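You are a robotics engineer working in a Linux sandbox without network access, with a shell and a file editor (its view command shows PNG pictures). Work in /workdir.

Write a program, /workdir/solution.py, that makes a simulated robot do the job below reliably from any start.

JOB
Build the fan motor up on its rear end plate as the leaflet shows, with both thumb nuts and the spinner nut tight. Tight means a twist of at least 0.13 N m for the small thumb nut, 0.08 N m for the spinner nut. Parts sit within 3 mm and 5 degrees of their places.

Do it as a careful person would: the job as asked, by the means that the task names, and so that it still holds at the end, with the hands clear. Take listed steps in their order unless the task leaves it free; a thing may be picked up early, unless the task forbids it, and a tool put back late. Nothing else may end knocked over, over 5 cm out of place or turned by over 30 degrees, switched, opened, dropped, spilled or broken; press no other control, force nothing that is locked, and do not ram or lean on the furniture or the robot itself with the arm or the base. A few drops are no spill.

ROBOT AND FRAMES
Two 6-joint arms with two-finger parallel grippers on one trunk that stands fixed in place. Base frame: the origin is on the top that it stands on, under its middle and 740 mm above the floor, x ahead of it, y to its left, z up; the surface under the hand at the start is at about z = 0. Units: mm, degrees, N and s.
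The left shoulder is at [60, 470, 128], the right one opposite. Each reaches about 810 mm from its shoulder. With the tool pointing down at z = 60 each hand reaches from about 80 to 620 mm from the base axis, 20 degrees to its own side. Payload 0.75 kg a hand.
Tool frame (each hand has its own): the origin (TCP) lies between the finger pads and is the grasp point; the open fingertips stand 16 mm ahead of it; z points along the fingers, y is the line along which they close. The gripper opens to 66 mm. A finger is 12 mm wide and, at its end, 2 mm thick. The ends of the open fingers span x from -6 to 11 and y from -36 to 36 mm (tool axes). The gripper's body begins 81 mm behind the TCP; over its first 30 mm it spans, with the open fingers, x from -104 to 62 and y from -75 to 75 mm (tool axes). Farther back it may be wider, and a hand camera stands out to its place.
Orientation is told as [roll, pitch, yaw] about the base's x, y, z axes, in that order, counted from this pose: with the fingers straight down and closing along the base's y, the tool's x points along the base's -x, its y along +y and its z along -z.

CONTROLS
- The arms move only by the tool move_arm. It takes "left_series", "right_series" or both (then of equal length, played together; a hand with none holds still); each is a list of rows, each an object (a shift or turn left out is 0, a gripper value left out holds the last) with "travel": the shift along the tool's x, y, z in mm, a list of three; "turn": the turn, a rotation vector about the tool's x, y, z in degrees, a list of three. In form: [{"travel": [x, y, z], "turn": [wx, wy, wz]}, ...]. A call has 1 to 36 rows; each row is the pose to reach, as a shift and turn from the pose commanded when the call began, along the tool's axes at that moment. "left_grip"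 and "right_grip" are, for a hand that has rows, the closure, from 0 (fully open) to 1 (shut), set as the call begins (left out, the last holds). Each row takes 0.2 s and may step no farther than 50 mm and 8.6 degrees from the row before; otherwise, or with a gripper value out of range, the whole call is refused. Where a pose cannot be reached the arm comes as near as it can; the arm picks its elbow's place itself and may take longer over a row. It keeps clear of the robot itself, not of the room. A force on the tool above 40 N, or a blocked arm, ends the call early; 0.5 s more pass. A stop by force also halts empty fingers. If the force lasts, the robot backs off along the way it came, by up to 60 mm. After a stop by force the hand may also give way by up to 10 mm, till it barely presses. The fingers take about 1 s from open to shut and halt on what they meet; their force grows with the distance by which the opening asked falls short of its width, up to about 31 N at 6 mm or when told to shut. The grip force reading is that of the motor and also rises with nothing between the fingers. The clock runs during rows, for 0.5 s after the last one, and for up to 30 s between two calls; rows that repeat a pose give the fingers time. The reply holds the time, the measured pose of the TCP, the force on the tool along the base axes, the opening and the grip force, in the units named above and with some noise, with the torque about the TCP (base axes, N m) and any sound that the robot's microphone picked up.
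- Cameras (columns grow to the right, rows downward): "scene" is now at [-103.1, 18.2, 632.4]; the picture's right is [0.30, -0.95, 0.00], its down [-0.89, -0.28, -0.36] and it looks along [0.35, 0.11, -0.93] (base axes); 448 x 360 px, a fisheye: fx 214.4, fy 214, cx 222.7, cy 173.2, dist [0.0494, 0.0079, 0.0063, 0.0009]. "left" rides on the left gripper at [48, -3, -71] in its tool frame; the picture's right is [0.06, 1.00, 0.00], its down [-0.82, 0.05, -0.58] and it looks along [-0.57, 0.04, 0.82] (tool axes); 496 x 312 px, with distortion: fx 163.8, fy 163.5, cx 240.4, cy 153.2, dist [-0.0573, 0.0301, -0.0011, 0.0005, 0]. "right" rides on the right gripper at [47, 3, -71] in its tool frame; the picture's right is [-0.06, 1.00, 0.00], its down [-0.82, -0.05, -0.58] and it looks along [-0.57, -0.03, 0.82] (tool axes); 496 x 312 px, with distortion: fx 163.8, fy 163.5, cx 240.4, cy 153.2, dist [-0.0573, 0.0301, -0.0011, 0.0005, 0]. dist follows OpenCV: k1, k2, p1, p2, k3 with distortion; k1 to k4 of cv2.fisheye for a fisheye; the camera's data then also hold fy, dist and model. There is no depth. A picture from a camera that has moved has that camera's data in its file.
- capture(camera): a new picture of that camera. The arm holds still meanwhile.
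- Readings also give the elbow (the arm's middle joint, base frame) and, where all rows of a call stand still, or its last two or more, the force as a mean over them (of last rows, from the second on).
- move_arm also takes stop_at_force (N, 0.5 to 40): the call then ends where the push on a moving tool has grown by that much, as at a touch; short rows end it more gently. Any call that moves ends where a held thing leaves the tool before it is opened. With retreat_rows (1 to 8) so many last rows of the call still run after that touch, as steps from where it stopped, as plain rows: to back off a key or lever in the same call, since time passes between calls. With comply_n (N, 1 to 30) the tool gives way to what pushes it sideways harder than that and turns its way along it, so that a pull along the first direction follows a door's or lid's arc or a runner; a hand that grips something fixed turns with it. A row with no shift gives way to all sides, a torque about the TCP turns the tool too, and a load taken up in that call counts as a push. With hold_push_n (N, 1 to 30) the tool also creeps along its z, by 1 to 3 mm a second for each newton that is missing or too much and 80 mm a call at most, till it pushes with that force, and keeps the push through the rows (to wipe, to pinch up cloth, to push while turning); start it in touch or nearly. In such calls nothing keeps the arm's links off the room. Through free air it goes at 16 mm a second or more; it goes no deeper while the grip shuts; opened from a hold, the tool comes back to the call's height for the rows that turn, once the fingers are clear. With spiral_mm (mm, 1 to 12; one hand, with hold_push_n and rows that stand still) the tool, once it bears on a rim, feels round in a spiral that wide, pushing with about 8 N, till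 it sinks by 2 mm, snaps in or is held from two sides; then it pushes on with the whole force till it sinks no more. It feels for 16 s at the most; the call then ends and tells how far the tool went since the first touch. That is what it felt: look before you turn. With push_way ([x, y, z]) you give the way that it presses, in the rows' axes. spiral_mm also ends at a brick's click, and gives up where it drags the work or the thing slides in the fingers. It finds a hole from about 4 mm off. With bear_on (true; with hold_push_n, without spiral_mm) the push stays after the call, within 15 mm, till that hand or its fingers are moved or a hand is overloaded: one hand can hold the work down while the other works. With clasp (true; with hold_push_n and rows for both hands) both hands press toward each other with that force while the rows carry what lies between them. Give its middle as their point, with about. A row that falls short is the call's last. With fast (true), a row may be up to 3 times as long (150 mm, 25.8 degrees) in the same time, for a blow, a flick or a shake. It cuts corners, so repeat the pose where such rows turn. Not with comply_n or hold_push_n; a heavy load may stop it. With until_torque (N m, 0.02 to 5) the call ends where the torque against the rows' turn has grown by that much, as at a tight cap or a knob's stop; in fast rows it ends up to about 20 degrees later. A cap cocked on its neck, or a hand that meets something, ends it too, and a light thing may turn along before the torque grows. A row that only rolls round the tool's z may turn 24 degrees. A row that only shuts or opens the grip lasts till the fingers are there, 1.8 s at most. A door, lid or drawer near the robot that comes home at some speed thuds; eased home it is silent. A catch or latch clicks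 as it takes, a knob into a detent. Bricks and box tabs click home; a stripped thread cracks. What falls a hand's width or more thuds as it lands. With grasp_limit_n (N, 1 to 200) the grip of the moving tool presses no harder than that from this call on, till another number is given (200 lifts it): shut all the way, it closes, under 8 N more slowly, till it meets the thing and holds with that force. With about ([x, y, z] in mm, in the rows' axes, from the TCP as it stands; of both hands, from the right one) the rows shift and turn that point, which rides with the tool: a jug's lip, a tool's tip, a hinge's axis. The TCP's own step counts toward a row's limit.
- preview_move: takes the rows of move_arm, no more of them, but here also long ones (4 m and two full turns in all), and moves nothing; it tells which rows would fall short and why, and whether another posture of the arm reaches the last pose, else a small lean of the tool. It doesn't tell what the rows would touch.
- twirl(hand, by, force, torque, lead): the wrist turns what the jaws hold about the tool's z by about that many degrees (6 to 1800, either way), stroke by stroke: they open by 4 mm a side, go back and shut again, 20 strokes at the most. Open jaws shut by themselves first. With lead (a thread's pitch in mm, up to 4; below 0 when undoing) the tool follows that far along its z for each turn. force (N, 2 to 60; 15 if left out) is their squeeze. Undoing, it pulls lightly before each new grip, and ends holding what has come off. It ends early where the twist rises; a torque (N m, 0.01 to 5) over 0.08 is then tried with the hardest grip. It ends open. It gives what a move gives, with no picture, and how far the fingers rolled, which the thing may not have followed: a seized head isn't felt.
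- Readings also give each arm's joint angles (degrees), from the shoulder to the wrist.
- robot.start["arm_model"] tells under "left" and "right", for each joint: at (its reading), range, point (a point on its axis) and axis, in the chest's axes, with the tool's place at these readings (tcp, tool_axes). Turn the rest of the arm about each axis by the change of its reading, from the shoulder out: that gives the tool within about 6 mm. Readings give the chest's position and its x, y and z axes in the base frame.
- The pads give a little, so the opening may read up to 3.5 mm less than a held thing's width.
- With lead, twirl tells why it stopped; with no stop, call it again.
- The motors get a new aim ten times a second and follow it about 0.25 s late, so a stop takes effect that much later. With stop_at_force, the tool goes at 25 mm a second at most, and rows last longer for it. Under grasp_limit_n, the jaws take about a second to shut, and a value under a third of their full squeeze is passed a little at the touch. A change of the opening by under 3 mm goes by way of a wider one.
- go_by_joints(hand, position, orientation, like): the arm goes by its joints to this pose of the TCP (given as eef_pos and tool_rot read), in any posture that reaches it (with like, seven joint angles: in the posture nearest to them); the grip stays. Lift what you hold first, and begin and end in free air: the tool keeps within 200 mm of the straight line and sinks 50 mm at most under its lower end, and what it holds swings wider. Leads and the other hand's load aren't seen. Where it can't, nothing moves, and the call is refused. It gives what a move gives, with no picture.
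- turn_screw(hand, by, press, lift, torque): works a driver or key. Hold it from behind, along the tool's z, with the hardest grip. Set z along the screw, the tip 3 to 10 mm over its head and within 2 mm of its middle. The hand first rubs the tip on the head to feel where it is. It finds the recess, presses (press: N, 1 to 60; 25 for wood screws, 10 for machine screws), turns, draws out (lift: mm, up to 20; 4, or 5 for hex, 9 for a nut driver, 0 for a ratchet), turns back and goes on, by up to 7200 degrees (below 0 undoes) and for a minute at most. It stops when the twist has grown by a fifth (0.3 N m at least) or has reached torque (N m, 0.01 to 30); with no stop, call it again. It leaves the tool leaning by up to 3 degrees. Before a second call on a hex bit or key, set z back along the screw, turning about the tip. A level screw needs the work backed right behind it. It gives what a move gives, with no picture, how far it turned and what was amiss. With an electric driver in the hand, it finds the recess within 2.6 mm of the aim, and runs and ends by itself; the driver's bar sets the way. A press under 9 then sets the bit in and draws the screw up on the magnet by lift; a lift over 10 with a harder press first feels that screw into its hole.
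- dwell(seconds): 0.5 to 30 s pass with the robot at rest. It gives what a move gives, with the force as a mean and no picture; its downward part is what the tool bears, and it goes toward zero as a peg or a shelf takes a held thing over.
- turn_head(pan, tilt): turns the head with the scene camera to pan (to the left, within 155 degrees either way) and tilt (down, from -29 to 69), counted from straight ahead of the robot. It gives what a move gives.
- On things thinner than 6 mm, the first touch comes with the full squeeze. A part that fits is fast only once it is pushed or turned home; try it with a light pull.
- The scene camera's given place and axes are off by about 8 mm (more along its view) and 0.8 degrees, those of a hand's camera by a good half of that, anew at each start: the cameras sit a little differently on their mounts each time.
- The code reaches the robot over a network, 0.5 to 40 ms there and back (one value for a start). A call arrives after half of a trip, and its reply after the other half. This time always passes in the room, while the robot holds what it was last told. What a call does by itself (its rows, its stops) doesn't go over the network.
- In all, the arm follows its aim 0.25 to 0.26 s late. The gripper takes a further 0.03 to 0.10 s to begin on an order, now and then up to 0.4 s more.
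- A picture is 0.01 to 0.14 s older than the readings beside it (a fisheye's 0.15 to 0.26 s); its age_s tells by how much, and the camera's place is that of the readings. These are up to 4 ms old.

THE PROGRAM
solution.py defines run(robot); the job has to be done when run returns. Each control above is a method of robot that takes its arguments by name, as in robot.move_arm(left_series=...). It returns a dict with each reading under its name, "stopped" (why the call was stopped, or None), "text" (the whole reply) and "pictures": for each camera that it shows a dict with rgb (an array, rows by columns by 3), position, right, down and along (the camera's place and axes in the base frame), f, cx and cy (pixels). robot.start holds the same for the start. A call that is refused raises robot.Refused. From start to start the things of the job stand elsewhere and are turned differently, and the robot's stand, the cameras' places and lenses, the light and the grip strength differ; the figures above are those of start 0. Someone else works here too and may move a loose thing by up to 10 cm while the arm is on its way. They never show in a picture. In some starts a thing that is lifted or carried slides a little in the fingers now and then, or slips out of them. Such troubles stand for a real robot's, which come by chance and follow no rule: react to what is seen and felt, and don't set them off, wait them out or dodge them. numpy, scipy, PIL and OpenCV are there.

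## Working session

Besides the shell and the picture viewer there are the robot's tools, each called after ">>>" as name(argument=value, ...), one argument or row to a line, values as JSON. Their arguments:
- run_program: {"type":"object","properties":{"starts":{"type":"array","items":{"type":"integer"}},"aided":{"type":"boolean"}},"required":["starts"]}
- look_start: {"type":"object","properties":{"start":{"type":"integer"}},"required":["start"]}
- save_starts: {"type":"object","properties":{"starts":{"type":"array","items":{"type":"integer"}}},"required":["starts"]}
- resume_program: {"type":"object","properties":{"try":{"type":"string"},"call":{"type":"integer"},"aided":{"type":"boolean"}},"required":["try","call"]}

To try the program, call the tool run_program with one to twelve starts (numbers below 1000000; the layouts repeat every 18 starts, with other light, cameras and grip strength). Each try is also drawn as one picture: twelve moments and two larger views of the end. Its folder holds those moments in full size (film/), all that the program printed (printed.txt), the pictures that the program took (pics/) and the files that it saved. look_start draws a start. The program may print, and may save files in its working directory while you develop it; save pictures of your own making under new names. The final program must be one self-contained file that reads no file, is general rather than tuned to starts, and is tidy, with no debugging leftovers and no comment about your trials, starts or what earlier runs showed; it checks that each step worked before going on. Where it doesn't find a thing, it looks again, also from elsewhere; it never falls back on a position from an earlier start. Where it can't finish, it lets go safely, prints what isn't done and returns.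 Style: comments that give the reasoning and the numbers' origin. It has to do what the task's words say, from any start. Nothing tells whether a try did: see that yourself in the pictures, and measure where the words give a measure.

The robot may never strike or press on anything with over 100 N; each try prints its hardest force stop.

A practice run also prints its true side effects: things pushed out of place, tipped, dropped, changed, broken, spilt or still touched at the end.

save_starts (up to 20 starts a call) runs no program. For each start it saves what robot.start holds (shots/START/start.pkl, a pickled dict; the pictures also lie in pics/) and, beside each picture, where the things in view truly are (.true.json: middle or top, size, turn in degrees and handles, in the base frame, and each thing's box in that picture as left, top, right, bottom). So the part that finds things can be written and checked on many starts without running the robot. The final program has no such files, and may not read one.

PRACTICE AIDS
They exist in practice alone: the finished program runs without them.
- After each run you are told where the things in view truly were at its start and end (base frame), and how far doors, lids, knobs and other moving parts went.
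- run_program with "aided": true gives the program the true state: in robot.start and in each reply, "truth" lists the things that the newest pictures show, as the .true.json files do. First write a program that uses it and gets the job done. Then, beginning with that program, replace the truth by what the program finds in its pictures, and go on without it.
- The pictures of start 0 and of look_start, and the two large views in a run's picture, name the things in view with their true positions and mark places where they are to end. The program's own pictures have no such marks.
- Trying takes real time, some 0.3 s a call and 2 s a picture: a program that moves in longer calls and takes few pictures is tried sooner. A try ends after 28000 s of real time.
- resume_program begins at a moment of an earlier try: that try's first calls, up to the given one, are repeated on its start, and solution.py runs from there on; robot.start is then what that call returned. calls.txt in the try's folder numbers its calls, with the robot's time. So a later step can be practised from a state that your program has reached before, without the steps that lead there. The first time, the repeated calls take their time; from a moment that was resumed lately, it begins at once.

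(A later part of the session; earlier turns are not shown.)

```bash
cd /workdir && ls -la && wc -l src/*.py
```

```text
total 204
drwxr-xr-x  9 agent agent  4096 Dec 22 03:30 .
drwxr-xr-x 22 root  root   4096 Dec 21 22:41 ..
-rw-r--r--  1 agent agent  5911 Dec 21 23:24 ba0.py
-rw-r--r--  1 agent agent  3033 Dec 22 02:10 dev.py
-rw-r--r--  1 agent agent  3903 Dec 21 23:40 devfit.py
-rw-r--r--  1 agent agent   144 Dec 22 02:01 ed.py
drwxr-xr-x  2 agent agent  4096 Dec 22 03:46 exp
-rw-r--r--  1 agent agent  5091 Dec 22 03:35 fake.py
-rw-r--r--  1 agent agent  1677 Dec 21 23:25 fit0.py
-rw-r--r--  1 agent agent  1522 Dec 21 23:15 kin.py
-rw-r--r--  1 agent agent   420 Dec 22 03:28 mk.py
drwxr-xr-x  2 agent agent  4096 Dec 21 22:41 pics
drwxr-xr-x 47 agent agent  4096 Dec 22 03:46 runs
drwxr-xr-x 20 agent agent  4096 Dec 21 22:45 shots
-rw-r--r--  1 agent agent 96130 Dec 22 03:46 solution.py
drwxr-xr-x  2 agent agent  4096 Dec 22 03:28 src
drwxr-xr-x  3 agent agent  4096 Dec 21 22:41 start0
-rw-r--r--  1 agent agent   989 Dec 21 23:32 t1.py
-rw-r--r--  1 agent agent  1813 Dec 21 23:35 t2.py
-rw-r--r--  1 agent agent   967 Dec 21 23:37 t3.py
-rw-r--r--  1 agent agent   883 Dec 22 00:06 t4.py
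-rw-r--r--  1 agent agent   838 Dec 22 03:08 t5.py
-rw-r--r--  1 agent agent  1156 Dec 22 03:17 t6.py
-rw-r--r--  1 agent agent  2473 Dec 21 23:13 tools.py
drwxr-xr-x  2 agent agent  4096 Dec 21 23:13 v
   10 src/a_head.py
  115 src/b_kin.py
   97 src/c_view.py
  140 src/d_calib.py
  158 src/e_shapes.py
   90 src/f_edges.py
   95 src/g_parts.py
  170 src/h_arm.py
   38 src/i_room.py
  166 src/j_find.py
  126 src/k_bench.py
  289 src/l_job.py
  292 src/m_build.py
   16 src/n_run.py
 1802 total
```

```bash
cd /workdir && cat src/a_head.py src/g_parts.py src/h_arm.py
```

```text
"""Builds the fan motor on its rear end plate, in the order of the leaflet."""
from dataclasses import dataclass

import cv2
import numpy as np
from scipy.optimize import least_squares
from scipy.spatial import ConvexHull, KDTree
from scipy.spatial.transform import Rotation

UP = np.array([0.0, 0.0, 1.0])


# --------------------------------------------------------------------- parts

@dataclass(eq=False)
class Kind:
    """What the parts of one kind have in common. Sizes and colours are measured from pictures of them."""
    name: str
    shape: list             # solids, standing on z = 0
    rings: tuple            # a height, and the diameters of circles there that show from above
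    paint: tuple            # diameter and height of a circle on which it has its colour
    colour: tuple           # logarithms of red / green, blue / green and brightness, against the table's
    colour_spread: tuple
    width: float = 0.0      # where it is gripped
    grip: float = 0.0       # the fingertips above its foot
    feet: tuple = (0.0,)    # heights at which it may lie
    square: bool = False

    @property
    def height(self):
        return max(solid.top for solid in self.shape)

    @property
    def large(self):
        return self.height > 25 or self.width > 25


def ring(width, height, bore, rings=()):
    return [Prism(width, 0, height, holes=[(0, 0, bore)], rings=rings)]


CENTRE = (0.0, 0.0)
STUDS = [(22.75, -22.75), (-22.75, 22.75)]
VENTS = [(19.05, 19.05, 9.7), (-19.05, -19.05, 9.7)]
PLATE_LEVEL = 30.0          # the rear end plate's top above the table: the fixture's z = 0
STUD_TOP = 70.0
RAIL = 17.0                 # the wooden rests that bearings and washers lie on

FIXTURE = Kind("rear end plate",
               [Prism(58, -4, 0, corner=6.4, holes=VENTS + [(0, 0, 9.3)]), Prism(25.3, 0, 2.6, holes=[(0, 0, 21.2)]),
                Prism(73.4, -PLATE_LEVEL, -18.2, corner=4, length=111.7)]
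               + [Prism(5, 0, STUD_TOP, at=stud) for stud in STUDS]
               + [Prism(8, -18.2, -18.1, at=(x, y)) for x in (-28.9, 28.9) for y in (-49, 49)],
               (3, (24, 9.3)), (36, 0), (-0.1, 0.19, 0.42), (0.06, 0.07, 0.25), feet=(PLATE_LEVEL,))
BEARING = Kind("bearing", ring(22, 7, 8, rings=(17.6, 12.2)),
               (7, (22, 12.2)), (15, 7), (-0.08, 0.17, -0.25), (0.06, 0.07, 0.3), 22, 3.8, (RAIL, 0))
SLEEVE = Kind("sleeve", ring(11.9, 16, 6.4),
              (16, (11.9, 6.4)), (9, 14), (-0.09, 0.16, 0.23), (0.06, 0.07, 0.25), 12, 10)
STATOR = Kind("stator", [Prism(58, 8, 28, corner=6.6, holes=[(*stud, 8) for stud in STUDS] + [(0, 0, 32.3)]),
                         Prism(49, 28, 34.5, holes=[(0, 0, 34.4)]), Prism(49, 0, 8, holes=[(0, 0, 34.4)])],
              (33, (49, 34.4)), (42, 34), (0.38, -0.26, -0.36), (0.12, 0.12, 0.3), 58, 15, square=True)
ROTOR = Kind("rotor", [Prism(7, 0, 26), Prism(30, 26, 45), Prism(7, 45, 91.5), Prism(5.3, 91.5, 127)],
             (45, (30,)), (20, 45), (-0.09, 0.17, 0.1), (0.06, 0.07, 0.3), 7, 82)
SPACER = Kind("red spacer", ring(13.8, 12.5, 7.8),
              (13, (13.8, 7.8)), (10.5, 11), (0.7, 0.1, -0.33), (0.22, 0.1, 0.3), 14, 6)
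PLATE = Kind("front end plate", [Prism(58, 0, 4, corner=6.4, holes=[(*stud, 6.2) for stud in STUDS] + VENTS + [(0, 0, 9.6)]),
                                 Prism(25.4, 4, 7.3, holes=[(0, 0, 9.6)])],
             (7.3, (25.4, 9.6)), (36, 4), (-0.12, 0.18, 0.38), (0.06, 0.07, 0.25), 58, -0.3, (1.7, 8.7, 16.7), square=True)
WASHER = Kind("washer", ring(14.4, 2.3, 7),
              (3, (14.4, 7)), (10.7, 2), (0.0, 0.07, -0.5), (0.1, 0.1, 0.25), 14.5, -1.5, (RAIL, 0))
NUT = Kind("thumb nut", ring(16.5, 14, 6.5),
           (13, (16.5, 6.5)), (11.5, 13), (0.02, -0.4, 0.1), (0.12, 0.16, 0.4), 16.5, 6)
COLLAR = Kind("blue collar", ring(17.8, 8.3, 6.2),
              (9, (17.8, 6.2)), (12, 8), (-0.38, 0.59, -0.03), (0.14, 0.14, 0.3), 18, 2.5)
IMPELLER = Kind("impeller", ring(28, 21.5, 7.5) + [Blades(120, 0, 12)],
                (20, (28, 7.5)), (20, 21), (-0.75, 0.21, -0.04), (0.22, 0.1, 0.3), 28, 17)
SPINNER = Kind("spinner nut", [Prism(23.4, 0, 10), Dome(22.3, 10, 23.3)],
               (9, (23.4,)), (14, 18), (-0.05, 0.16, -0.86), (0.08, 0.08, 0.28), 23.5, 3.5)
KINDS = [FIXTURE, STATOR, IMPELLER, ROTOR, PLATE, SPINNER, BEARING, COLLAR, SPACER, NUT, WASHER, SLEEVE]


@dataclass(eq=False)
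class Step:
    """One part's place on the rear end plate. Heights are those of its foot, and add up from the parts' sizes."""
    kind: Kind
    at: tuple
    seat: float         # where it ends
    entries: tuple      # where, on its way down, it meets a post or a hole
    thread: float = 0.0     # how far above its seat it rests before it is screwed down


SHAFT_TOP = 118.5
STEPS = [Step(BEARING, CENTRE, 0, (3,)),
         *[Step(SLEEVE, stud, 0, (STUD_TOP,)) for stud in STUDS],
         Step(STATOR, CENTRE, 8, (STUD_TOP - 8,)),
         Step(ROTOR, CENTRE, -8.7, (19,)),
         Step(SPACER, CENTRE, 36.3, (SHAFT_TOP,)),
         Step(BEARING, CENTRE, 49, (SHAFT_TOP,)),
         *[Step(SLEEVE, stud, 36, (STUD_TOP,)) for stud in STUDS],
         Step(PLATE, CENTRE, 52, (SHAFT_TOP + 2, STUD_TOP)),
         *[Step(WASHER, stud, 56.3, (STUD_TOP + 1,)) for stud in STUDS],
         *[Step(NUT, stud, 59, (STUD_TOP,), 6.3) for stud in STUDS],
         Step(COLLAR, CENTRE, 79.5, (SHAFT_TOP,)),
         Step(IMPELLER, CENTRE, 88.7, (SHAFT_TOP,)),
         Step(SPINNER, CENTRE, 111, (SHAFT_TOP,), 6.0)]


# ---------------------------------------------------------------------- arms

# Friction holds each joint back by about this much (degrees) on its way.
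SLACK = np.array([0.27, 0.55, 0.45, 0.3, 0.12, 0.27])
STRAIGHTEST = 26.0          # the elbow's reading; at 11 degrees the arm is stretched out


class Trouble(Exception):
    """A step did not work."""


class Arm:
    """Moves one arm by the true pose of its fingertips, making up for friction and sag."""

    def __init__(self, robot, side):
        self.robot, self.side, self.errors = robot, side, Errors(side)
        self.lead = np.zeros(6)         # how far each joint's command is ahead of the joint
        self.held = None                # the thing in the fingers, told in the frame of their tips
        self.read(robot.start)

    def read(self, reply):
        roll, pitch, yaw = reply[self.side + "_tool_rot"]
        self.q = inverse(self.side, np.array(reply[self.side + "_eef_pos"]), tool_axes(yaw, pitch, roll))
        position, self.axes = self.errors.tool(self.q)
        self.tip = position + self.axes @ TIP
        self.opening = reply[self.side + "_grip_width"]
        self.reply = reply
        return reply

    def joints(self, tip, axes):
        return self.errors.joints(tip - axes @ TIP, axes)

    def reaches(self, tip, axes):
        """Whether the pose can be had with the elbow still bent and the wrist clear of its stops."""
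        q = self.joints(tip, axes)
        return STRAIGHTEST < q[2] < 168 and abs(q[3]) < 80 and 15 < q[4] < 122 and abs(q[5]) < 165

    def leaned(self, tip, axes):
        """These axes, leaning away from the shoulder as far as it takes to reach the point."""
        outward = (tip - shoulder(self.side)) * [1, 1, 0]
        hinge = np.cross(outward, UP) / np.linalg.norm(outward)
        for angle in range(0, 42, 2):
            if self.joints(tip, turn(angle * hinge) @ axes)[2] > STRAIGHTEST:
                break
        return turn(angle * hinge) @ axes

    def command(self, q, lead):
        """The commanded pose that leaves the joints at q; the shoulder and elbow sag by half a degree."""
        return forward(self.side, q + lead - np.array([0, 0.45, 0.45, 0, 0, 0]) * gravity(self.side, q))

    def rows(self, poses):
        start, start_axes = self.command(self.q, self.lead)
        rows = [np.zeros(6)]
        for position, axes in poses:
            row = np.r_[(position - start) @ start_axes, turn_between(start_axes, axes) @ start_axes]
            # A row may step 50 mm and 8.6 degrees at most.
            far = np.linalg.norm(row[:3] - rows[-1][:3]) / 49
            wide = np.linalg.norm(turn_between(turn(rows[-1][3:]), turn(row[3:]))) / 8.4
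            rows += list(np.linspace(rows[-1], row, int(max(far, wide)) + 2)[1:])
        return [{"travel": row[:3].tolist(), "turn": row[3:].tolist()} for row in rows[1:]]

    def send(self, rows, opening=None, **options):
        options[self.side + "_series"] = rows
        if opening is not None:
            options[self.side + "_grip"] = float(np.clip(1 - opening / FULL_OPENING, 0, 1))
        self.read(self.robot.move_arm(**options))
        if self.reply["stopped"]:
            self.lead = np.zeros(6)     # a stop sets the command to where the arm is
            if not {"spiral_mm", "until_torque"} & set(options):
                raise Trouble(self.reply["stopped"])

    def follow(self, path, **options):
        """Goes through a list of joint angles, each joint's command leading by its friction."""
        # 26 rows turn by less than half a circle, so their rotation vectors do not flip.
        for first in range(0, len(path), 26):
            lead, start, last, poses = self.lead, self.q, self.q, []
            for q in path[first:first + 26]:
                lead, last = np.where(abs(q - last) > 0.03, np.sign(q - last) * SLACK, lead), q
                poses.append(self.command(q, lead))
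            self.send(self.rows(poses), **options)
            # Where a joint stops is partly chance, so only half of its miss is put down to the command.
            blame = np.where(abs(last - start) > 0.3, 0.5, 0)
            self.lead = np.clip(lead - (1 - blame) * (self.q - last), -2 * SLACK, 2 * SLACK)

    def path(self, poses, step=35.0):
        """Joint angles along straight lines through the poses (tip, axes), a row apart."""
        path, tip, axes = [], self.tip, self.axes
        for next_tip, next_axes in poses:
            turning = turn_between(axes, next_axes)
            if abs(turning[2]) > 60:
                # The wrist has stops, so a wide turn goes the way that its joint can.
                rolled = (self.joints(next_tip, next_axes) - self.joints(tip, axes))[5] * SIGN[self.side]
                if rolled * turning[2] < 0:
                    turning = turning * (1 - 360 / np.linalg.norm(turning))
            count = int(max(1, np.ceil(np.linalg.norm(next_tip - tip) / step), np.ceil(np.linalg.norm(turning) / 6.5)))
            path += [self.joints(tip + (next_tip - tip) * i / count, turn(turning * i / count) @ axes)
                     for i in range(1, count + 1)]
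            tip, axes = next_tip, next_axes
        return path

    def go(self, *poses, step=35.0, rest=1, **options):
        path = self.path(poses, step)
        self.follow(path + path[-1:] * rest, **options)
        if np.linalg.norm(self.tip - poses[-1][0]) > 15:
            self.lead = np.zeros(6)
            raise Trouble(f"the {self.side} hand fell short of its pose")

    def rest(self, rows=2, **options):
        self.send([{"travel": [0, 0, 0]}] * rows, **options)

    def roll(self, angle, pace=23.5, wait=0, **options):
        """Turns the hand about its own axis, clockwise as seen from above, after waiting for some rows.

        Returns the torque against the turn, with the wrist's friction in it."""
        count, before = int(abs(angle) / pace) + 1, self.q
        steps = [0] * wait + [angle * i / count for i in range(1, count + 1)] + [angle]
        self.send([{"turn": [0, 0, float(step)]} for step in steps], **options)
        if not self.reply["stopped"]:
            self.lead = np.r_[(self.lead + before - self.q)[:5], np.sign(self.q - before)[5] * SLACK[5]]
        return self.reply[self.side + "_moment"][2]

    def roll_to(self, axes, **options):
        self.roll(SIGN[self.side] * (self.q - self.joints(self.tip, axes))[5], **options)

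    def settle(self, tip, axes, tolerance=0.7, tries=5, rise=7.0):
        """Comes down onto a pose. Joints that stick cannot be nudged, so a miss means a new approach."""
        goal = self.joints(tip, axes)
        above = self.joints(tip + rise * UP, axes)
        way = np.where([0, 1, 1, 0, 1, 0], np.sign(goal - above), 1)
        # Joints that the descent does not move are backed off by enough to take up their slack.
        above = goal - way * np.maximum(abs(goal - above), [0.2, 0.4, 0.4, 0.6, 0.4, 0.8])
        for attempt in range(tries):
            poses = [self.command(above, -way * SLACK)] * 2
            poses += [self.command(goal + (above - goal) * left, way * SLACK) for left in (0.75, 0.5, 0.25, 0, 0)]
            self.send(self.rows(poses))
            self.lead = way * SLACK - (self.q - goal) * (0.5 if attempt else 0.3)
            off = self.tip - tip
            if np.hypot(off[0], off[1]) < tolerance and abs(off[2]) < 2 * tolerance:
                break
        return off

    def downward(self):
        """The way straight down, along the commanded tool's axes."""
        start, axes = self.command(self.q, self.lead)
        way = (self.command(self.joints(self.tip - 30 * UP, self.axes), self.lead)[0] - start) @ axes
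        return way / np.linalg.norm(way)

    def press(self, newtons, distance=0.0, **options):
        """Sinks straight down till the tool bears on something with that force, or for about that distance."""
        # Through free air it goes 2 to 3 mm a row.
        self.rest(int(np.clip(distance / 2.3 + 2, 2, 36)), hold_push_n=newtons, push_way=self.downward().tolist(), **options)

    def ease(self):
        """Takes the push off after a press, which leaves the command about 11 mm below the hand."""
        if not self.reply["stopped"]:
            self.send([{"travel": (-8 * self.downward()).tolist()}])
        self.lead = np.zeros(6)

    def carried(self):
        return self.held.out_of(self.tip, self.axes)

    def pose_for(self, foot, axes):
        """The hand's pose with these axes that puts the held thing's foot at a point."""
        return foot - axes @ self.held.position, axes

    def look(self):
        picture = self.robot.capture(camera=self.side)["pictures"][self.side]
        return View(picture, self.errors, self.q, self.opening)
```

```bash
cd /workdir && cat src/i_room.py src/k_bench.py src/l_job.py
```

```text
# ---------------------------------------------------------------- clearances

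def box(x, y, z):
    return np.array([(a, b, c) for a in x for b in y for c in z], float)


# The hand's outline, counted from the middle between the fingertips. A finger (y from its pad) is
# measured from pictures; the body is as the robot's data give it.
FINGER = hull(np.array([(x, y, z) for xs, ys, z in [((-6, 6), (0, 2), 0.5), ((-18, 13), (3, 18), -35),
                                                    ((-28, 26), (5, 28), -58), ((-28, 26), (5, 28), -96)]
                        for x in xs for y in ys], float))
BODY_CORNERS = np.array([box((-30, 26), (-76, 76), (-150, -88)), box((-108, 0), (-30, 30), (-160, -94)),
                         box((20, 66), (-15, 15), (-105, -88)), box((41, 66), (-15, 15), (-105, -70)),
                         box((-40, 40), (-40, 40), (-260, -120))])
BODY = [hull(corners) for corners in BODY_CORNERS]


def clearance(tip, axes, opening, cloud):
    """How near the hand comes to a cloud of points (below 0: it would hit one)."""
    local = (cloud - tip) @ axes
    local = local[(abs(local[:, :2]) < 150).all(1) & (local[:, 2] < 40)]
    if not len(local):
        return 40.0
    mirrored = np.c_[local[:, 0], abs(local[:, 1]) - opening / 2, local[:, 2]]
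    return min(40.0, *[(points @ normals.T - offsets).max(1).min()
                       for points, (normals, offsets) in [(mirrored, FINGER)] + [(local, body) for body in BODY]])


def post(x, y, radius, top):
    return np.vstack([circle((x, y), radius, z, 10.0)[:, :3] for z in np.arange(top, 0, -15.0)])


# The robot's own mast and the feet of its arms.
OWN_PARTS = np.vstack([post(0, 0, 60, 12), post(0, 0, 45, 45), post(0, 0, 30, 450)]
                      + [post(60, y, 110, 20) for y in (-470, 470)]
                      + [post(60, y, 60, 170) for y in (-470, 470)])


# ------------------------------------------------------------------ planning

TABLE = np.array([[-40.0, -440.0], [620.0, 600.0]])     # the corners of what the hands can reach of it
WORK_YAW = -45.0        # against the rear plate: the fingers then open across the line of studs and shaft


def mid_table(tip):
    """The nearest point where the hand can turn, clear of the mast, the leaflet and the arms' feet."""
    return np.clip(tip, [200, -320, 0], [380, 320, 500])


@dataclass
class Grasp:
    arm: Arm
    axes: np.ndarray
    opening: float
    direct: bool        # whether the part can go onto the motor in this grip
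    room: float
    merit: float


class Bench:
    """What is known to stand where, and the ways of the hands among it."""

    def __init__(self):
        self.wanted = [step.kind for step in STEPS]     # the kinds that are still loose
        self.loose = {}                 # the parts found of them, with their merits
        self.built = []                 # the rear end plate and the parts on it
        self.tall = np.zeros((0, 3))    # spots on high things, such as the leaflets
        self.clutter = np.zeros((0, 2))     # edges of low things, such as the wooden rests
        self.doubted = []               # sightings that did not hold from near
        self.faint = []                 # parts that were taken for gone
        self.tried = []                 # parts, with the axes of the hand that went for them

    def place_of(self, step):
        return Thing(step.kind, self.built[0].at(*step.at, step.seat), self.built[0].axes)

    def things(self, without=None):
        return [thing for thing in self.built + list(self.loose) if thing is not without]

    def obstacles(self, without=None):
        return np.vstack([OWN_PARTS, self.tall] + [thing.cloud() for thing in self.things(without)])

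    def note_tall(self, points):
        for thing in self.things():
            points = points[~covers(thing, points, 12)]
        points = points[points[:, 2] > 30]
        # A spot with no neighbours is a mismatch.
        self.tall = points[KDTree(points).query_ball_point(points, 30, return_length=True) >= 3]

    def note_clutter(self, patch):
        # The table's grain stays under 0.3.
        edges = np.max([abs(patch.edges(level)) for level in (9, RAIL, 26)], axis=0)
        points = patch.place(np.argwhere(edges[::2, ::2] > 0.4) * 2)
        for thing in self.loose:
            points = points[~covers(thing, points, 10 if thing.kind.large else 6)]
        inside = ((self.clutter >= patch.low) & (self.clutter < patch.place(patch.size))).all(1)
        self.clutter = np.vstack([self.clutter[~inside], points])

    def missing(self, view):
        """The loose parts that a view should show well, and does not."""
        gone = []
        for thing in self.loose:
            if (np.linalg.norm(view.position - thing.position) < 320 and nearest_views([view], thing, 1)
                    and not any(alike(thing, other) for other in self.faint)):
                others = [other for other in self.things(thing) if np.linalg.norm(other.position - thing.position) < 200]
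                # Parts that are there score 0.4 or more, the bare table 0.3 at most.
                if (len(thing.edges(view, others)[0]) > 0.7 * len(thing.edges(view)[0])
                        and search(thing, [view], 5, others=others)[1] < 0.33):
                    gone.append(thing)
        return gone

    def carry_height(self, arm):
        """A height at which the fingertips, and what hangs below them, pass over all parts."""
        hang = arm.held.kind.grip + 0.3 * np.ptp(arm.held.cloud()[:, 0]) / 2 if arm.held else 0
        return max([170] + [thing.position[2] + thing.kind.height + 16 + hang for thing in self.things()])

    def room_at(self, arm, thing, axes, opening, obstacles):
        """How clear the hand stays as it comes to a part and grips it; None where it cannot get there."""
        tip, above = thing.at(z=thing.kind.grip), thing.at(z=thing.kind.height + 22)
        wrist, foot = (tip - axes[:, 2] * HAND)[:2], shoulder(arm.side)[:2]
        # The forearm, some 70 mm wide, must pass the mast, and the hand's body the low things.
        if (not arm.reaches(tip, axes) or np.linalg.norm(np.linspace(foot, wrist, 40), axis=1).min() < 78
                or (tip + BODY_CORNERS @ axes.T)[..., 2].min() < 32):
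            return None
        high = np.r_[tip[:2], 180]
        poses = [(tip, opening), (tip, thing.kind.width), (above, min(FULL_OPENING, thing.kind.width + 36))]
        poses += [(point, FULL_OPENING) for point in np.linspace(high, mid_table(high), 3)]
        return min(clearance(point, arm.leaned(point, axes), width, obstacles) for point, width in poses)

    def grasps(self, arm, thing, yaws, pitches, obstacles):
        kind = thing.kind
        obstacles = obstacles[np.linalg.norm(obstacles[:, :2] - thing.position[:2], axis=1) < 280]
        clutter = self.clutter[np.linalg.norm(self.clutter - thing.position[:2], axis=1) < 60] - thing.position[:2]
        for yaw in yaws:
            for pitch in pitches:
                axes = thing.axes @ tool_axes(yaw - thing.yaw(), pitch)
                for gap in (16, 9):
                    opening = min(FULL_OPENING, kind.width + gap)
                    room = self.room_at(arm, thing, axes, opening, obstacles)
                    if room is None:
                        break
                    along, across = abs(clutter @ about_z(yaw)[:2, :2]).T
                    under = ((along < 10) & (across > kind.width / 2) & (across < opening / 2 + 8)).sum()
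                    lowest = thing.at(z=kind.grip)[2] - abs(axes[2, 1]) * opening / 2 - abs(axes[2, 0]) * 6
                    direct = arm.side == "left" and pitch == 0
                    failures = sum(alike(thing, other) and abs(axes[:, 1] @ old[:, 1]) > 0.85 for other, old in self.tried)
                    # Room counts up to 9 mm; clutter under the fingers, a detour and an odd pose count against it.
                    merit = (min(room, 9) + 0.03 * room - 0.25 * under - 0.15 * abs(pitch) - 4 * (not direct) - 2 * (gap < 16)
                             + 2 * min(lowest, 0) - abs(arm.joints(thing.position, axes)[5]) / 120 - 3 * failures)
                    yield Grasp(arm, axes, opening, direct, room, merit)
                    if room > 7:
                        break

    def spots(self, thing, side):
        """Free places on the table, in reach of this hand and of the left one, away from the motor: the best first."""
        places = np.array([(x, y) for x in range(110, 430, 10) for y in range(-100, 400, 10)], float)
        reach, own_reach = (np.linalg.norm(places - shoulder(each)[:2], axis=1) for each in ("left", side))
        places = places[(reach > 240) & (reach < 550) & (own_reach < 570)]
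        radius = np.linalg.norm(thing.cloud()[:, :2] - thing.position[:2], axis=1).max()
        room = KDTree(np.vstack([self.obstacles(thing)[:, :2], self.clutter])).query(places)[0] - radius
        near = np.maximum(0, 150 - np.linalg.norm(places - self.built[0].position[:2], axis=1))
        merit = np.minimum(room, 40) - 0.3 * near - 0.02 * np.linalg.norm(places - thing.position[:2], axis=1)
        return [places[i] for i in np.argsort(-merit) if room[i] > 4]


# ------------------------------------------------------------------ handling

# The left hand's round over the table (x, y, z of the tips, yaw, pitch, roll); the right hand's is its mirror
# image. The tilts and turns let the pictures tell the errors of the single joints apart.
ROUND = [(260, 440, 200, 0, 0, 0), (380, 420, 190, 0, 8, 0), (380, 280, 175, 0, 0, 10), (380, 140, 190, 0, 5, -10),
         (360, 20, 175, 0, 0, 0), (270, 20, 190, 0, 10, 0), (270, 160, 175, 0, 15, 0), (270, 300, 190, 0, -12, 0),
         (150, 250, 175, 0, 10, 0), (150, 130, 190, 0, 0, 12), (160, 20, 175, 0, 8, 0),
         (170, 60, 175, -60, 0, 0), (290, 30, 175, -90, 0, 0), (330, 150, 180, -100, 10, 0), (340, 290, 190, -90, 0, -12),
         (300, 410, 175, -120, 0, 0), (200, 240, 175, -170, 0, 0),
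         (180, 130, 180, 80, 0, 0), (310, 70, 175, 70, 0, 0), (330, 230, 180, 90, 10, 0), (300, 370, 175, 90, 0, 12)]
LOOKOUTS = [(side, (x, sign * y, z), about_z(sign * yaw) @ tool_axes(0, pitch, sign * roll))
            for side, sign in SIGN.items() for x, y, z, yaw, pitch, roll in ROUND if side == "left" or y < 400]

OFF_AXIS = np.array([2.5, 0, 0])    # from a nut to the fingertips' middle, so that it lies near the wrist's axis


class Handling:
    """Finds the parts, picks them up and sets them down."""

    def __init__(self, robot):
        self.arms = {side: Arm(robot, side) for side in SIGN}
        self.left, self.right = self.arms.values()
        self.out = {self.left, self.right}      # the arms that are not parked
        self.bench = Bench()
        self.views = {}                         # the newest view from each lookout
        self.unsure = None                      # a place where the hands may have upset something

    # Ways

    def travel(self, arm, tip, axes, **options):
        """Goes up, across and down, with the other arm out of the way."""
        if arm not in self.out:
            for other in list(self.out):
                self.park(other)
            self.out.add(arm)
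        height = self.bench.carry_height(arm)
        start, end = np.r_[arm.tip[:2], max(height, arm.tip[2])], np.r_[tip[:2], max(height, tip[2])]
        points = [arm.tip + 25 * UP, start, start] if arm.tip[2] < height - 25 else [start]
        poses = [(point, arm.axes) for point in points]
        if np.linalg.norm(turn_between(arm.axes, axes)) > 35 or np.linalg.norm(end - start) > 170:
            poses += [(mid_table(start), arm.axes), (mid_table(end), axes)]
        poses += [(end, axes)] + [(np.array(tip, float), axes)] * bool(tip[2] < height)
        arm.go(*[(point, arm.leaned(point, turned)) for point, turned in poses], rest=2, **options)

    def park(self, arm):
        self.travel(arm, np.array([250.0, 420 * SIGN[arm.side], 230]), tool_axes(0))
        self.out.discard(arm)

    # Looking

    def look_from(self, numbers):
        for number in sorted(numbers):
            side, tip, axes = LOOKOUTS[number]
            self.travel(self.arms[side], np.array(tip, float), axes, opening=FULL_OPENING, step=42)
            self.views[number] = self.arms[side].look()
            note("survey", number, quiet=True)  #dev
        return [self.views[number] for number in numbers]

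    def first_survey(self):
        """Calibrates the arms on a round of pictures, and finds the rear end plate and the parts in them."""
        bench = self.bench
        self.park(self.right)
        for _ in range(2):
            views = self.look_from(range(len(LOOKOUTS)))
            calibration = Calibration(views, {side: arm.errors for side, arm in self.arms.items()})
            found = find(Patch(views, *TABLE), [FIXTURE] + bench.wanted, {}, [], [])
            if any(thing.kind is FIXTURE and merit > 0.4 for thing, merit in found.items()):
                break
        else:
            raise Trouble("the rear end plate is not to be seen")
        calibration.add_landmarks([thing for thing, merit in found.items() if merit > 0.45 and thing.kind is not PLATE])
        for arm in self.arms.values():
            arm.read(arm.reply)
        for thing, merit in found.items():
            lean = 2 * (thing.kind is PLATE)
            thing = fit(thing, nearest_views(views, thing, 8), [5, 5, 4, lean, lean, 2], reaches=(4, 3, 2, 1.5, 1, 1))[0]
            if thing.kind is FIXTURE:
                bench.built.append(thing)
            else:
                bench.loose[levelled(thing)] = merit
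        bench.note_tall(calibration.points)
        bench.note_clutter(Patch(views, *TABLE))
        note("errors", {side: arm.errors.values for side, arm in self.arms.items()}, quiet=True)  #dev
        note("found", bench.loose)  #dev
        # Close views from three sides give the plate's pose in the posture that the arm will work in.
        views, above = [], bench.built[0].at(z=115)
        self.travel(self.left, above, tool_axes(45))
        for yaw in (45, WORK_YAW, -135):
            self.left.go((above, tool_axes(yaw)), rest=2)
            views.append(self.left.look())
        note("fixture", bench.built[0])  #dev
        bench.built[0], share = fit(bench.built[0], views, [2, 2, 1, 0, 0, 1], list(bench.loose))
        note("fixture", bench.built[0], share)  #dev
        if share < 0.3:
            raise Trouble("the rear end plate could not be measured")

    def survey(self, place=None):
        """Looks again for the loose parts round a place, or all over the table."""
        bench, numbers, corners = self.bench, list(self.views), TABLE
        if place is not None:
            spot = np.r_[place[:2], 10][None]
            numbers = sorted((number for number in numbers if self.views[number].shows(spot)[0]),
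                             key=lambda number: np.linalg.norm(self.views[number].position - spot))[:9]
            # Things are moved by up to 100 mm.
            corners = place[:2] + np.array([[-130], [130]])
        patch = Patch(self.look_from(numbers), *corners)
        # What the new views would not show well stays as it is known.
        known = {thing: merit for thing, merit in bench.loose.items()
                 if (abs(thing.position[:2] - corners.mean(0)) > np.ptp(corners, axis=0) / 2 - 30).any()
                 or len(nearest_views(patch.views, thing, 3)) < 3}
        found = find(patch, bench.wanted, known, bench.built, bench.doubted)
        bench.loose = {levelled(thing): merit for thing, merit in found.items()}
        bench.note_clutter(patch)
        note("found", place, bench.loose)  #dev

    def watch(self, arm):
        """Takes a picture, and makes sure that the parts in it are still where they were."""
        view = arm.look()
        gone = self.bench.missing(view)
        note("watch", gone, quiet=not gone)  #dev
        if gone:
            for thing in gone:
                del self.bench.loose[thing]
            self.survey(gone[0].position)
            self.bench.faint += gone
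            raise Trouble(f"a {gone[0].kind.name} was not where it had been")
        return view

    def part(self, kind):
        """A loose part of a kind: of those that were seen well the nearest to the motor, as it may get in the way."""
        for _ in range(2):
            parts = [thing for thing in self.bench.loose if thing.kind is kind]
            if parts:
                return max(parts, key=lambda thing: (min(self.bench.loose[thing], 0.5),
                                                     -np.linalg.norm(thing.position - self.bench.built[0].position)))
            self.survey()
        raise Trouble(f"no {kind.name} is to be seen")

    # Picking up and setting down

    def best_grasp(self, thing, more=()):
        """The best way for either hand to take a part, even if more things were to stand about."""
        if thing.kind.square:
            yaws = thing.yaw() + np.arange(0, 360, 90)
        elif thing.kind is WASHER and thing.position[2] > 5:
            # It is too thin to be gripped above its rail, so the fingers go down on either side of that.
            yaws = across_rail(list(self.views.values()), thing) + np.array([90, -90])
        else:
            yaws = np.arange(0, 360, 15)
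        obstacles = np.vstack([self.bench.obstacles(thing)] + [other.cloud() for other in more])
        grasps = list(self.bench.grasps(self.left, thing, yaws, [0], obstacles))
        if not any(grasp.merit > 5 for grasp in grasps):
            grasps += self.bench.grasps(self.left, thing, yaws, [-24, -12, 12, 24], obstacles)
            grasps += self.bench.grasps(self.right, thing, yaws, [-24, -12, 0, 12, 24], obstacles)
        return max(grasps, key=lambda grasp: grasp.merit + 3 * min(grasp.room - 1.5, 0), default=None)

    def pick(self, thing, grasp):
        if grasp is None or grasp.room < -3:
            raise Trouble(f"the fingers have no room at the {thing.kind.name}")
        arm, axes, kind = grasp.arm, grasp.axes, thing.kind
        note("pick", thing, arm.side, "yaw %.0f lean %.0f room %.1f merit %.1f open %.0f" % (np.degrees(np.arctan2(-axes[0, 1], axes[1, 1])), np.degrees(np.arccos(min(1, -axes[2, 2]))), grasp.room, grasp.merit, grasp.opening))  #dev
        self.travel(arm, np.r_[thing.position[:2], self.bench.carry_height(arm)], axes, opening=FULL_OPENING)
        self.watch(arm)
        above = thing.at(z=kind.height + 22)
        arm.go((above, arm.leaned(above, axes)), opening=min(FULL_OPENING, kind.width + 36), rest=2)
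        view, others = self.watch(arm), self.bench.things(thing)
        seen, score = search(thing, [view], 8, others=others)
        lean = 1.5 * (thing.tilt() > 1)
        seen, share = fit(seen, [view], [2, 2, 0.3, lean, lean, 3 * kind.square], others)
        note("seen", seen, seen.position - thing.position, score, share, colour_misfit(seen, [view]))  #dev
        if score < 0.38:
            del self.bench.loose[thing]
            self.bench.doubted.append(thing)
            self.survey(thing.position)
            raise Trouble(f"the {kind.name} did not show from near")
        self.bench.tried.append((thing, axes))
        self.unsure = thing.position
        axes = seen.axes @ thing.axes.T @ axes
        tip = seen.at(z=kind.grip) + axes @ OFF_AXIS * (kind in (NUT, SPINNER) and grasp.direct)
        tip[2] = max(tip[2], 1.0 + 6 * abs(axes[2, 0]))
        above = tip + (kind.height - kind.grip + 4) * UP
        arm.go((above, arm.leaned(above, axes)), opening=grasp.opening)
        arm.settle(tip + min(kind.height - kind.grip + 3, 15) * UP, axes, 1.0)
        arm.go((tip + UP, axes), step=5)
        if kind is WASHER and seen.position[2] < 5:
            arm.press(2, 3)
            arm.ease()
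        elif abs(arm.tip - tip).max() > 0.8:
            arm.settle(tip, axes, 0.7, tries=3, rise=5)
        arm.rest(1, opening=0)
        note("shut", arm.tip - tip, arm.opening, arm.reply[arm.side + "_grip_force"])  #dev
        del self.bench.loose[thing]
        # Closing, the fingers centre it between them.
        arm.held = seen.within(arm.tip, arm.axes)
        arm.held.position[1] = 0
        self.check_grip(arm)
        arm.go((arm.tip + 22 * UP, arm.leaned(arm.tip + 22 * UP, axes)), step=7, rest=2)
        self.examine(arm)
        self.unsure = None

    def check_grip(self, arm):
        # The pads give, so the opening reads up to 3.5 mm less than the width.
        if not -3.5 < arm.opening - arm.held.kind.width < 2:
            raise Trouble(f"the {arm.held.kind.name} is not held right")

    def examine(self, arm):
        """Measures how the part sits in the fingers."""
        self.check_grip(arm)
        view = arm.look()
        seen, share = fit(arm.carried(), [view], [0.6, 0.5, 0.15, 0.5, 0.7, 2 * arm.held.kind.square], frame=arm.axes)
        note("held", arm.held, seen.within(arm.tip, arm.axes).position - arm.held.position, share, arm.opening)  #dev
        arm.held = seen.within(arm.tip, arm.axes)

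    def lower(self, arm, height, newtons):
        """Lowers the held part till it bears on something. Returns how far its foot then is above a height."""
        left = arm.carried().position[2] - height
        for _ in range(12):
            arm.press(newtons, left + 3)
            self.check_grip(arm)
            before, left = left, arm.carried().position[2] - height
            note("press", left, quiet=True)  #dev
            if left < 0.8 or before - left < 1.2:
                break
        return left

    def set_down(self, arm):
        """Stands the held part on a free spot, from where the left hand can take it well."""
        bench, held = self.bench, arm.held
        kind, obstacles, best = held.kind, bench.obstacles(), (-np.inf, None, None)
        for spot in bench.spots(Thing(kind, arm.carried().position), arm.side)[:150]:
            for yaw in range(0, 360, 30):
                thing = Thing(kind, (*spot, min(kind.feet)), about_z(yaw))
                axes = thing.axes @ held.axes.T
                room = bench.room_at(arm, thing, axes, min(FULL_OPENING, kind.width + 12), obstacles)
                if room is not None:
                    best = max(best, (min(room, 12) - abs(arm.joints(thing.position, axes)[5]) / 120, thing, axes),
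                               key=lambda option: option[0])
            if best[0] > 8:
                break
        room, thing, axes = best
        if room < 0:
            raise Trouble(f"there is no free spot for the {kind.name}")
        note("set down", thing, room)  #dev
        self.travel(arm, *arm.pose_for(thing.at(z=16), axes))
        self.examine(arm)
        axes = thing.axes @ arm.held.axes.T
        arm.settle(*arm.pose_for(thing.at(z=4), axes), 1.5)
        self.lower(arm, thing.position[2] + max(0, -kind.grip), 2)
        arm.ease()
        down = arm.carried()
        note("down", down)  #dev
        self.release(arm)
        above = np.r_[arm.tip[:2], kind.height + 15]
        arm.go((above, arm.leaned(above, axes)), step=12)
        thing = Thing(kind, (*down.position[:2], thing.position[2]), about_z(down.yaw()))
        bench.loose[thing] = 1.0
        return thing

    def release(self, arm, gap=11):
        arm.rest(3, opening=min(FULL_OPENING, arm.held.kind.width + gap))
        arm.held = None

    def shift(self, thing):
        """Moves a part to a free spot."""
        grasp = self.best_grasp(thing)
        self.pick(thing, grasp)
        return self.set_down(grasp.arm)

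    def recover(self):
        """After a trouble: puts down what is still held, and looks again where things may have moved.

        Tells whether it put something down."""
        put_down = False
        for arm in self.arms.values():
            if arm.held is not None:
                try:
                    self.check_grip(arm)
                    self.set_down(arm)
                    put_down = True
                except Trouble:
                    self.unsure = arm.carried().position
                    arm.rest(3, opening=min(FULL_OPENING, max(arm.opening, arm.held.kind.width) + 11))
                    arm.held = None
        if self.unsure is not None:
            self.survey(self.unsure)
            self.unsure = None
        return put_down
```

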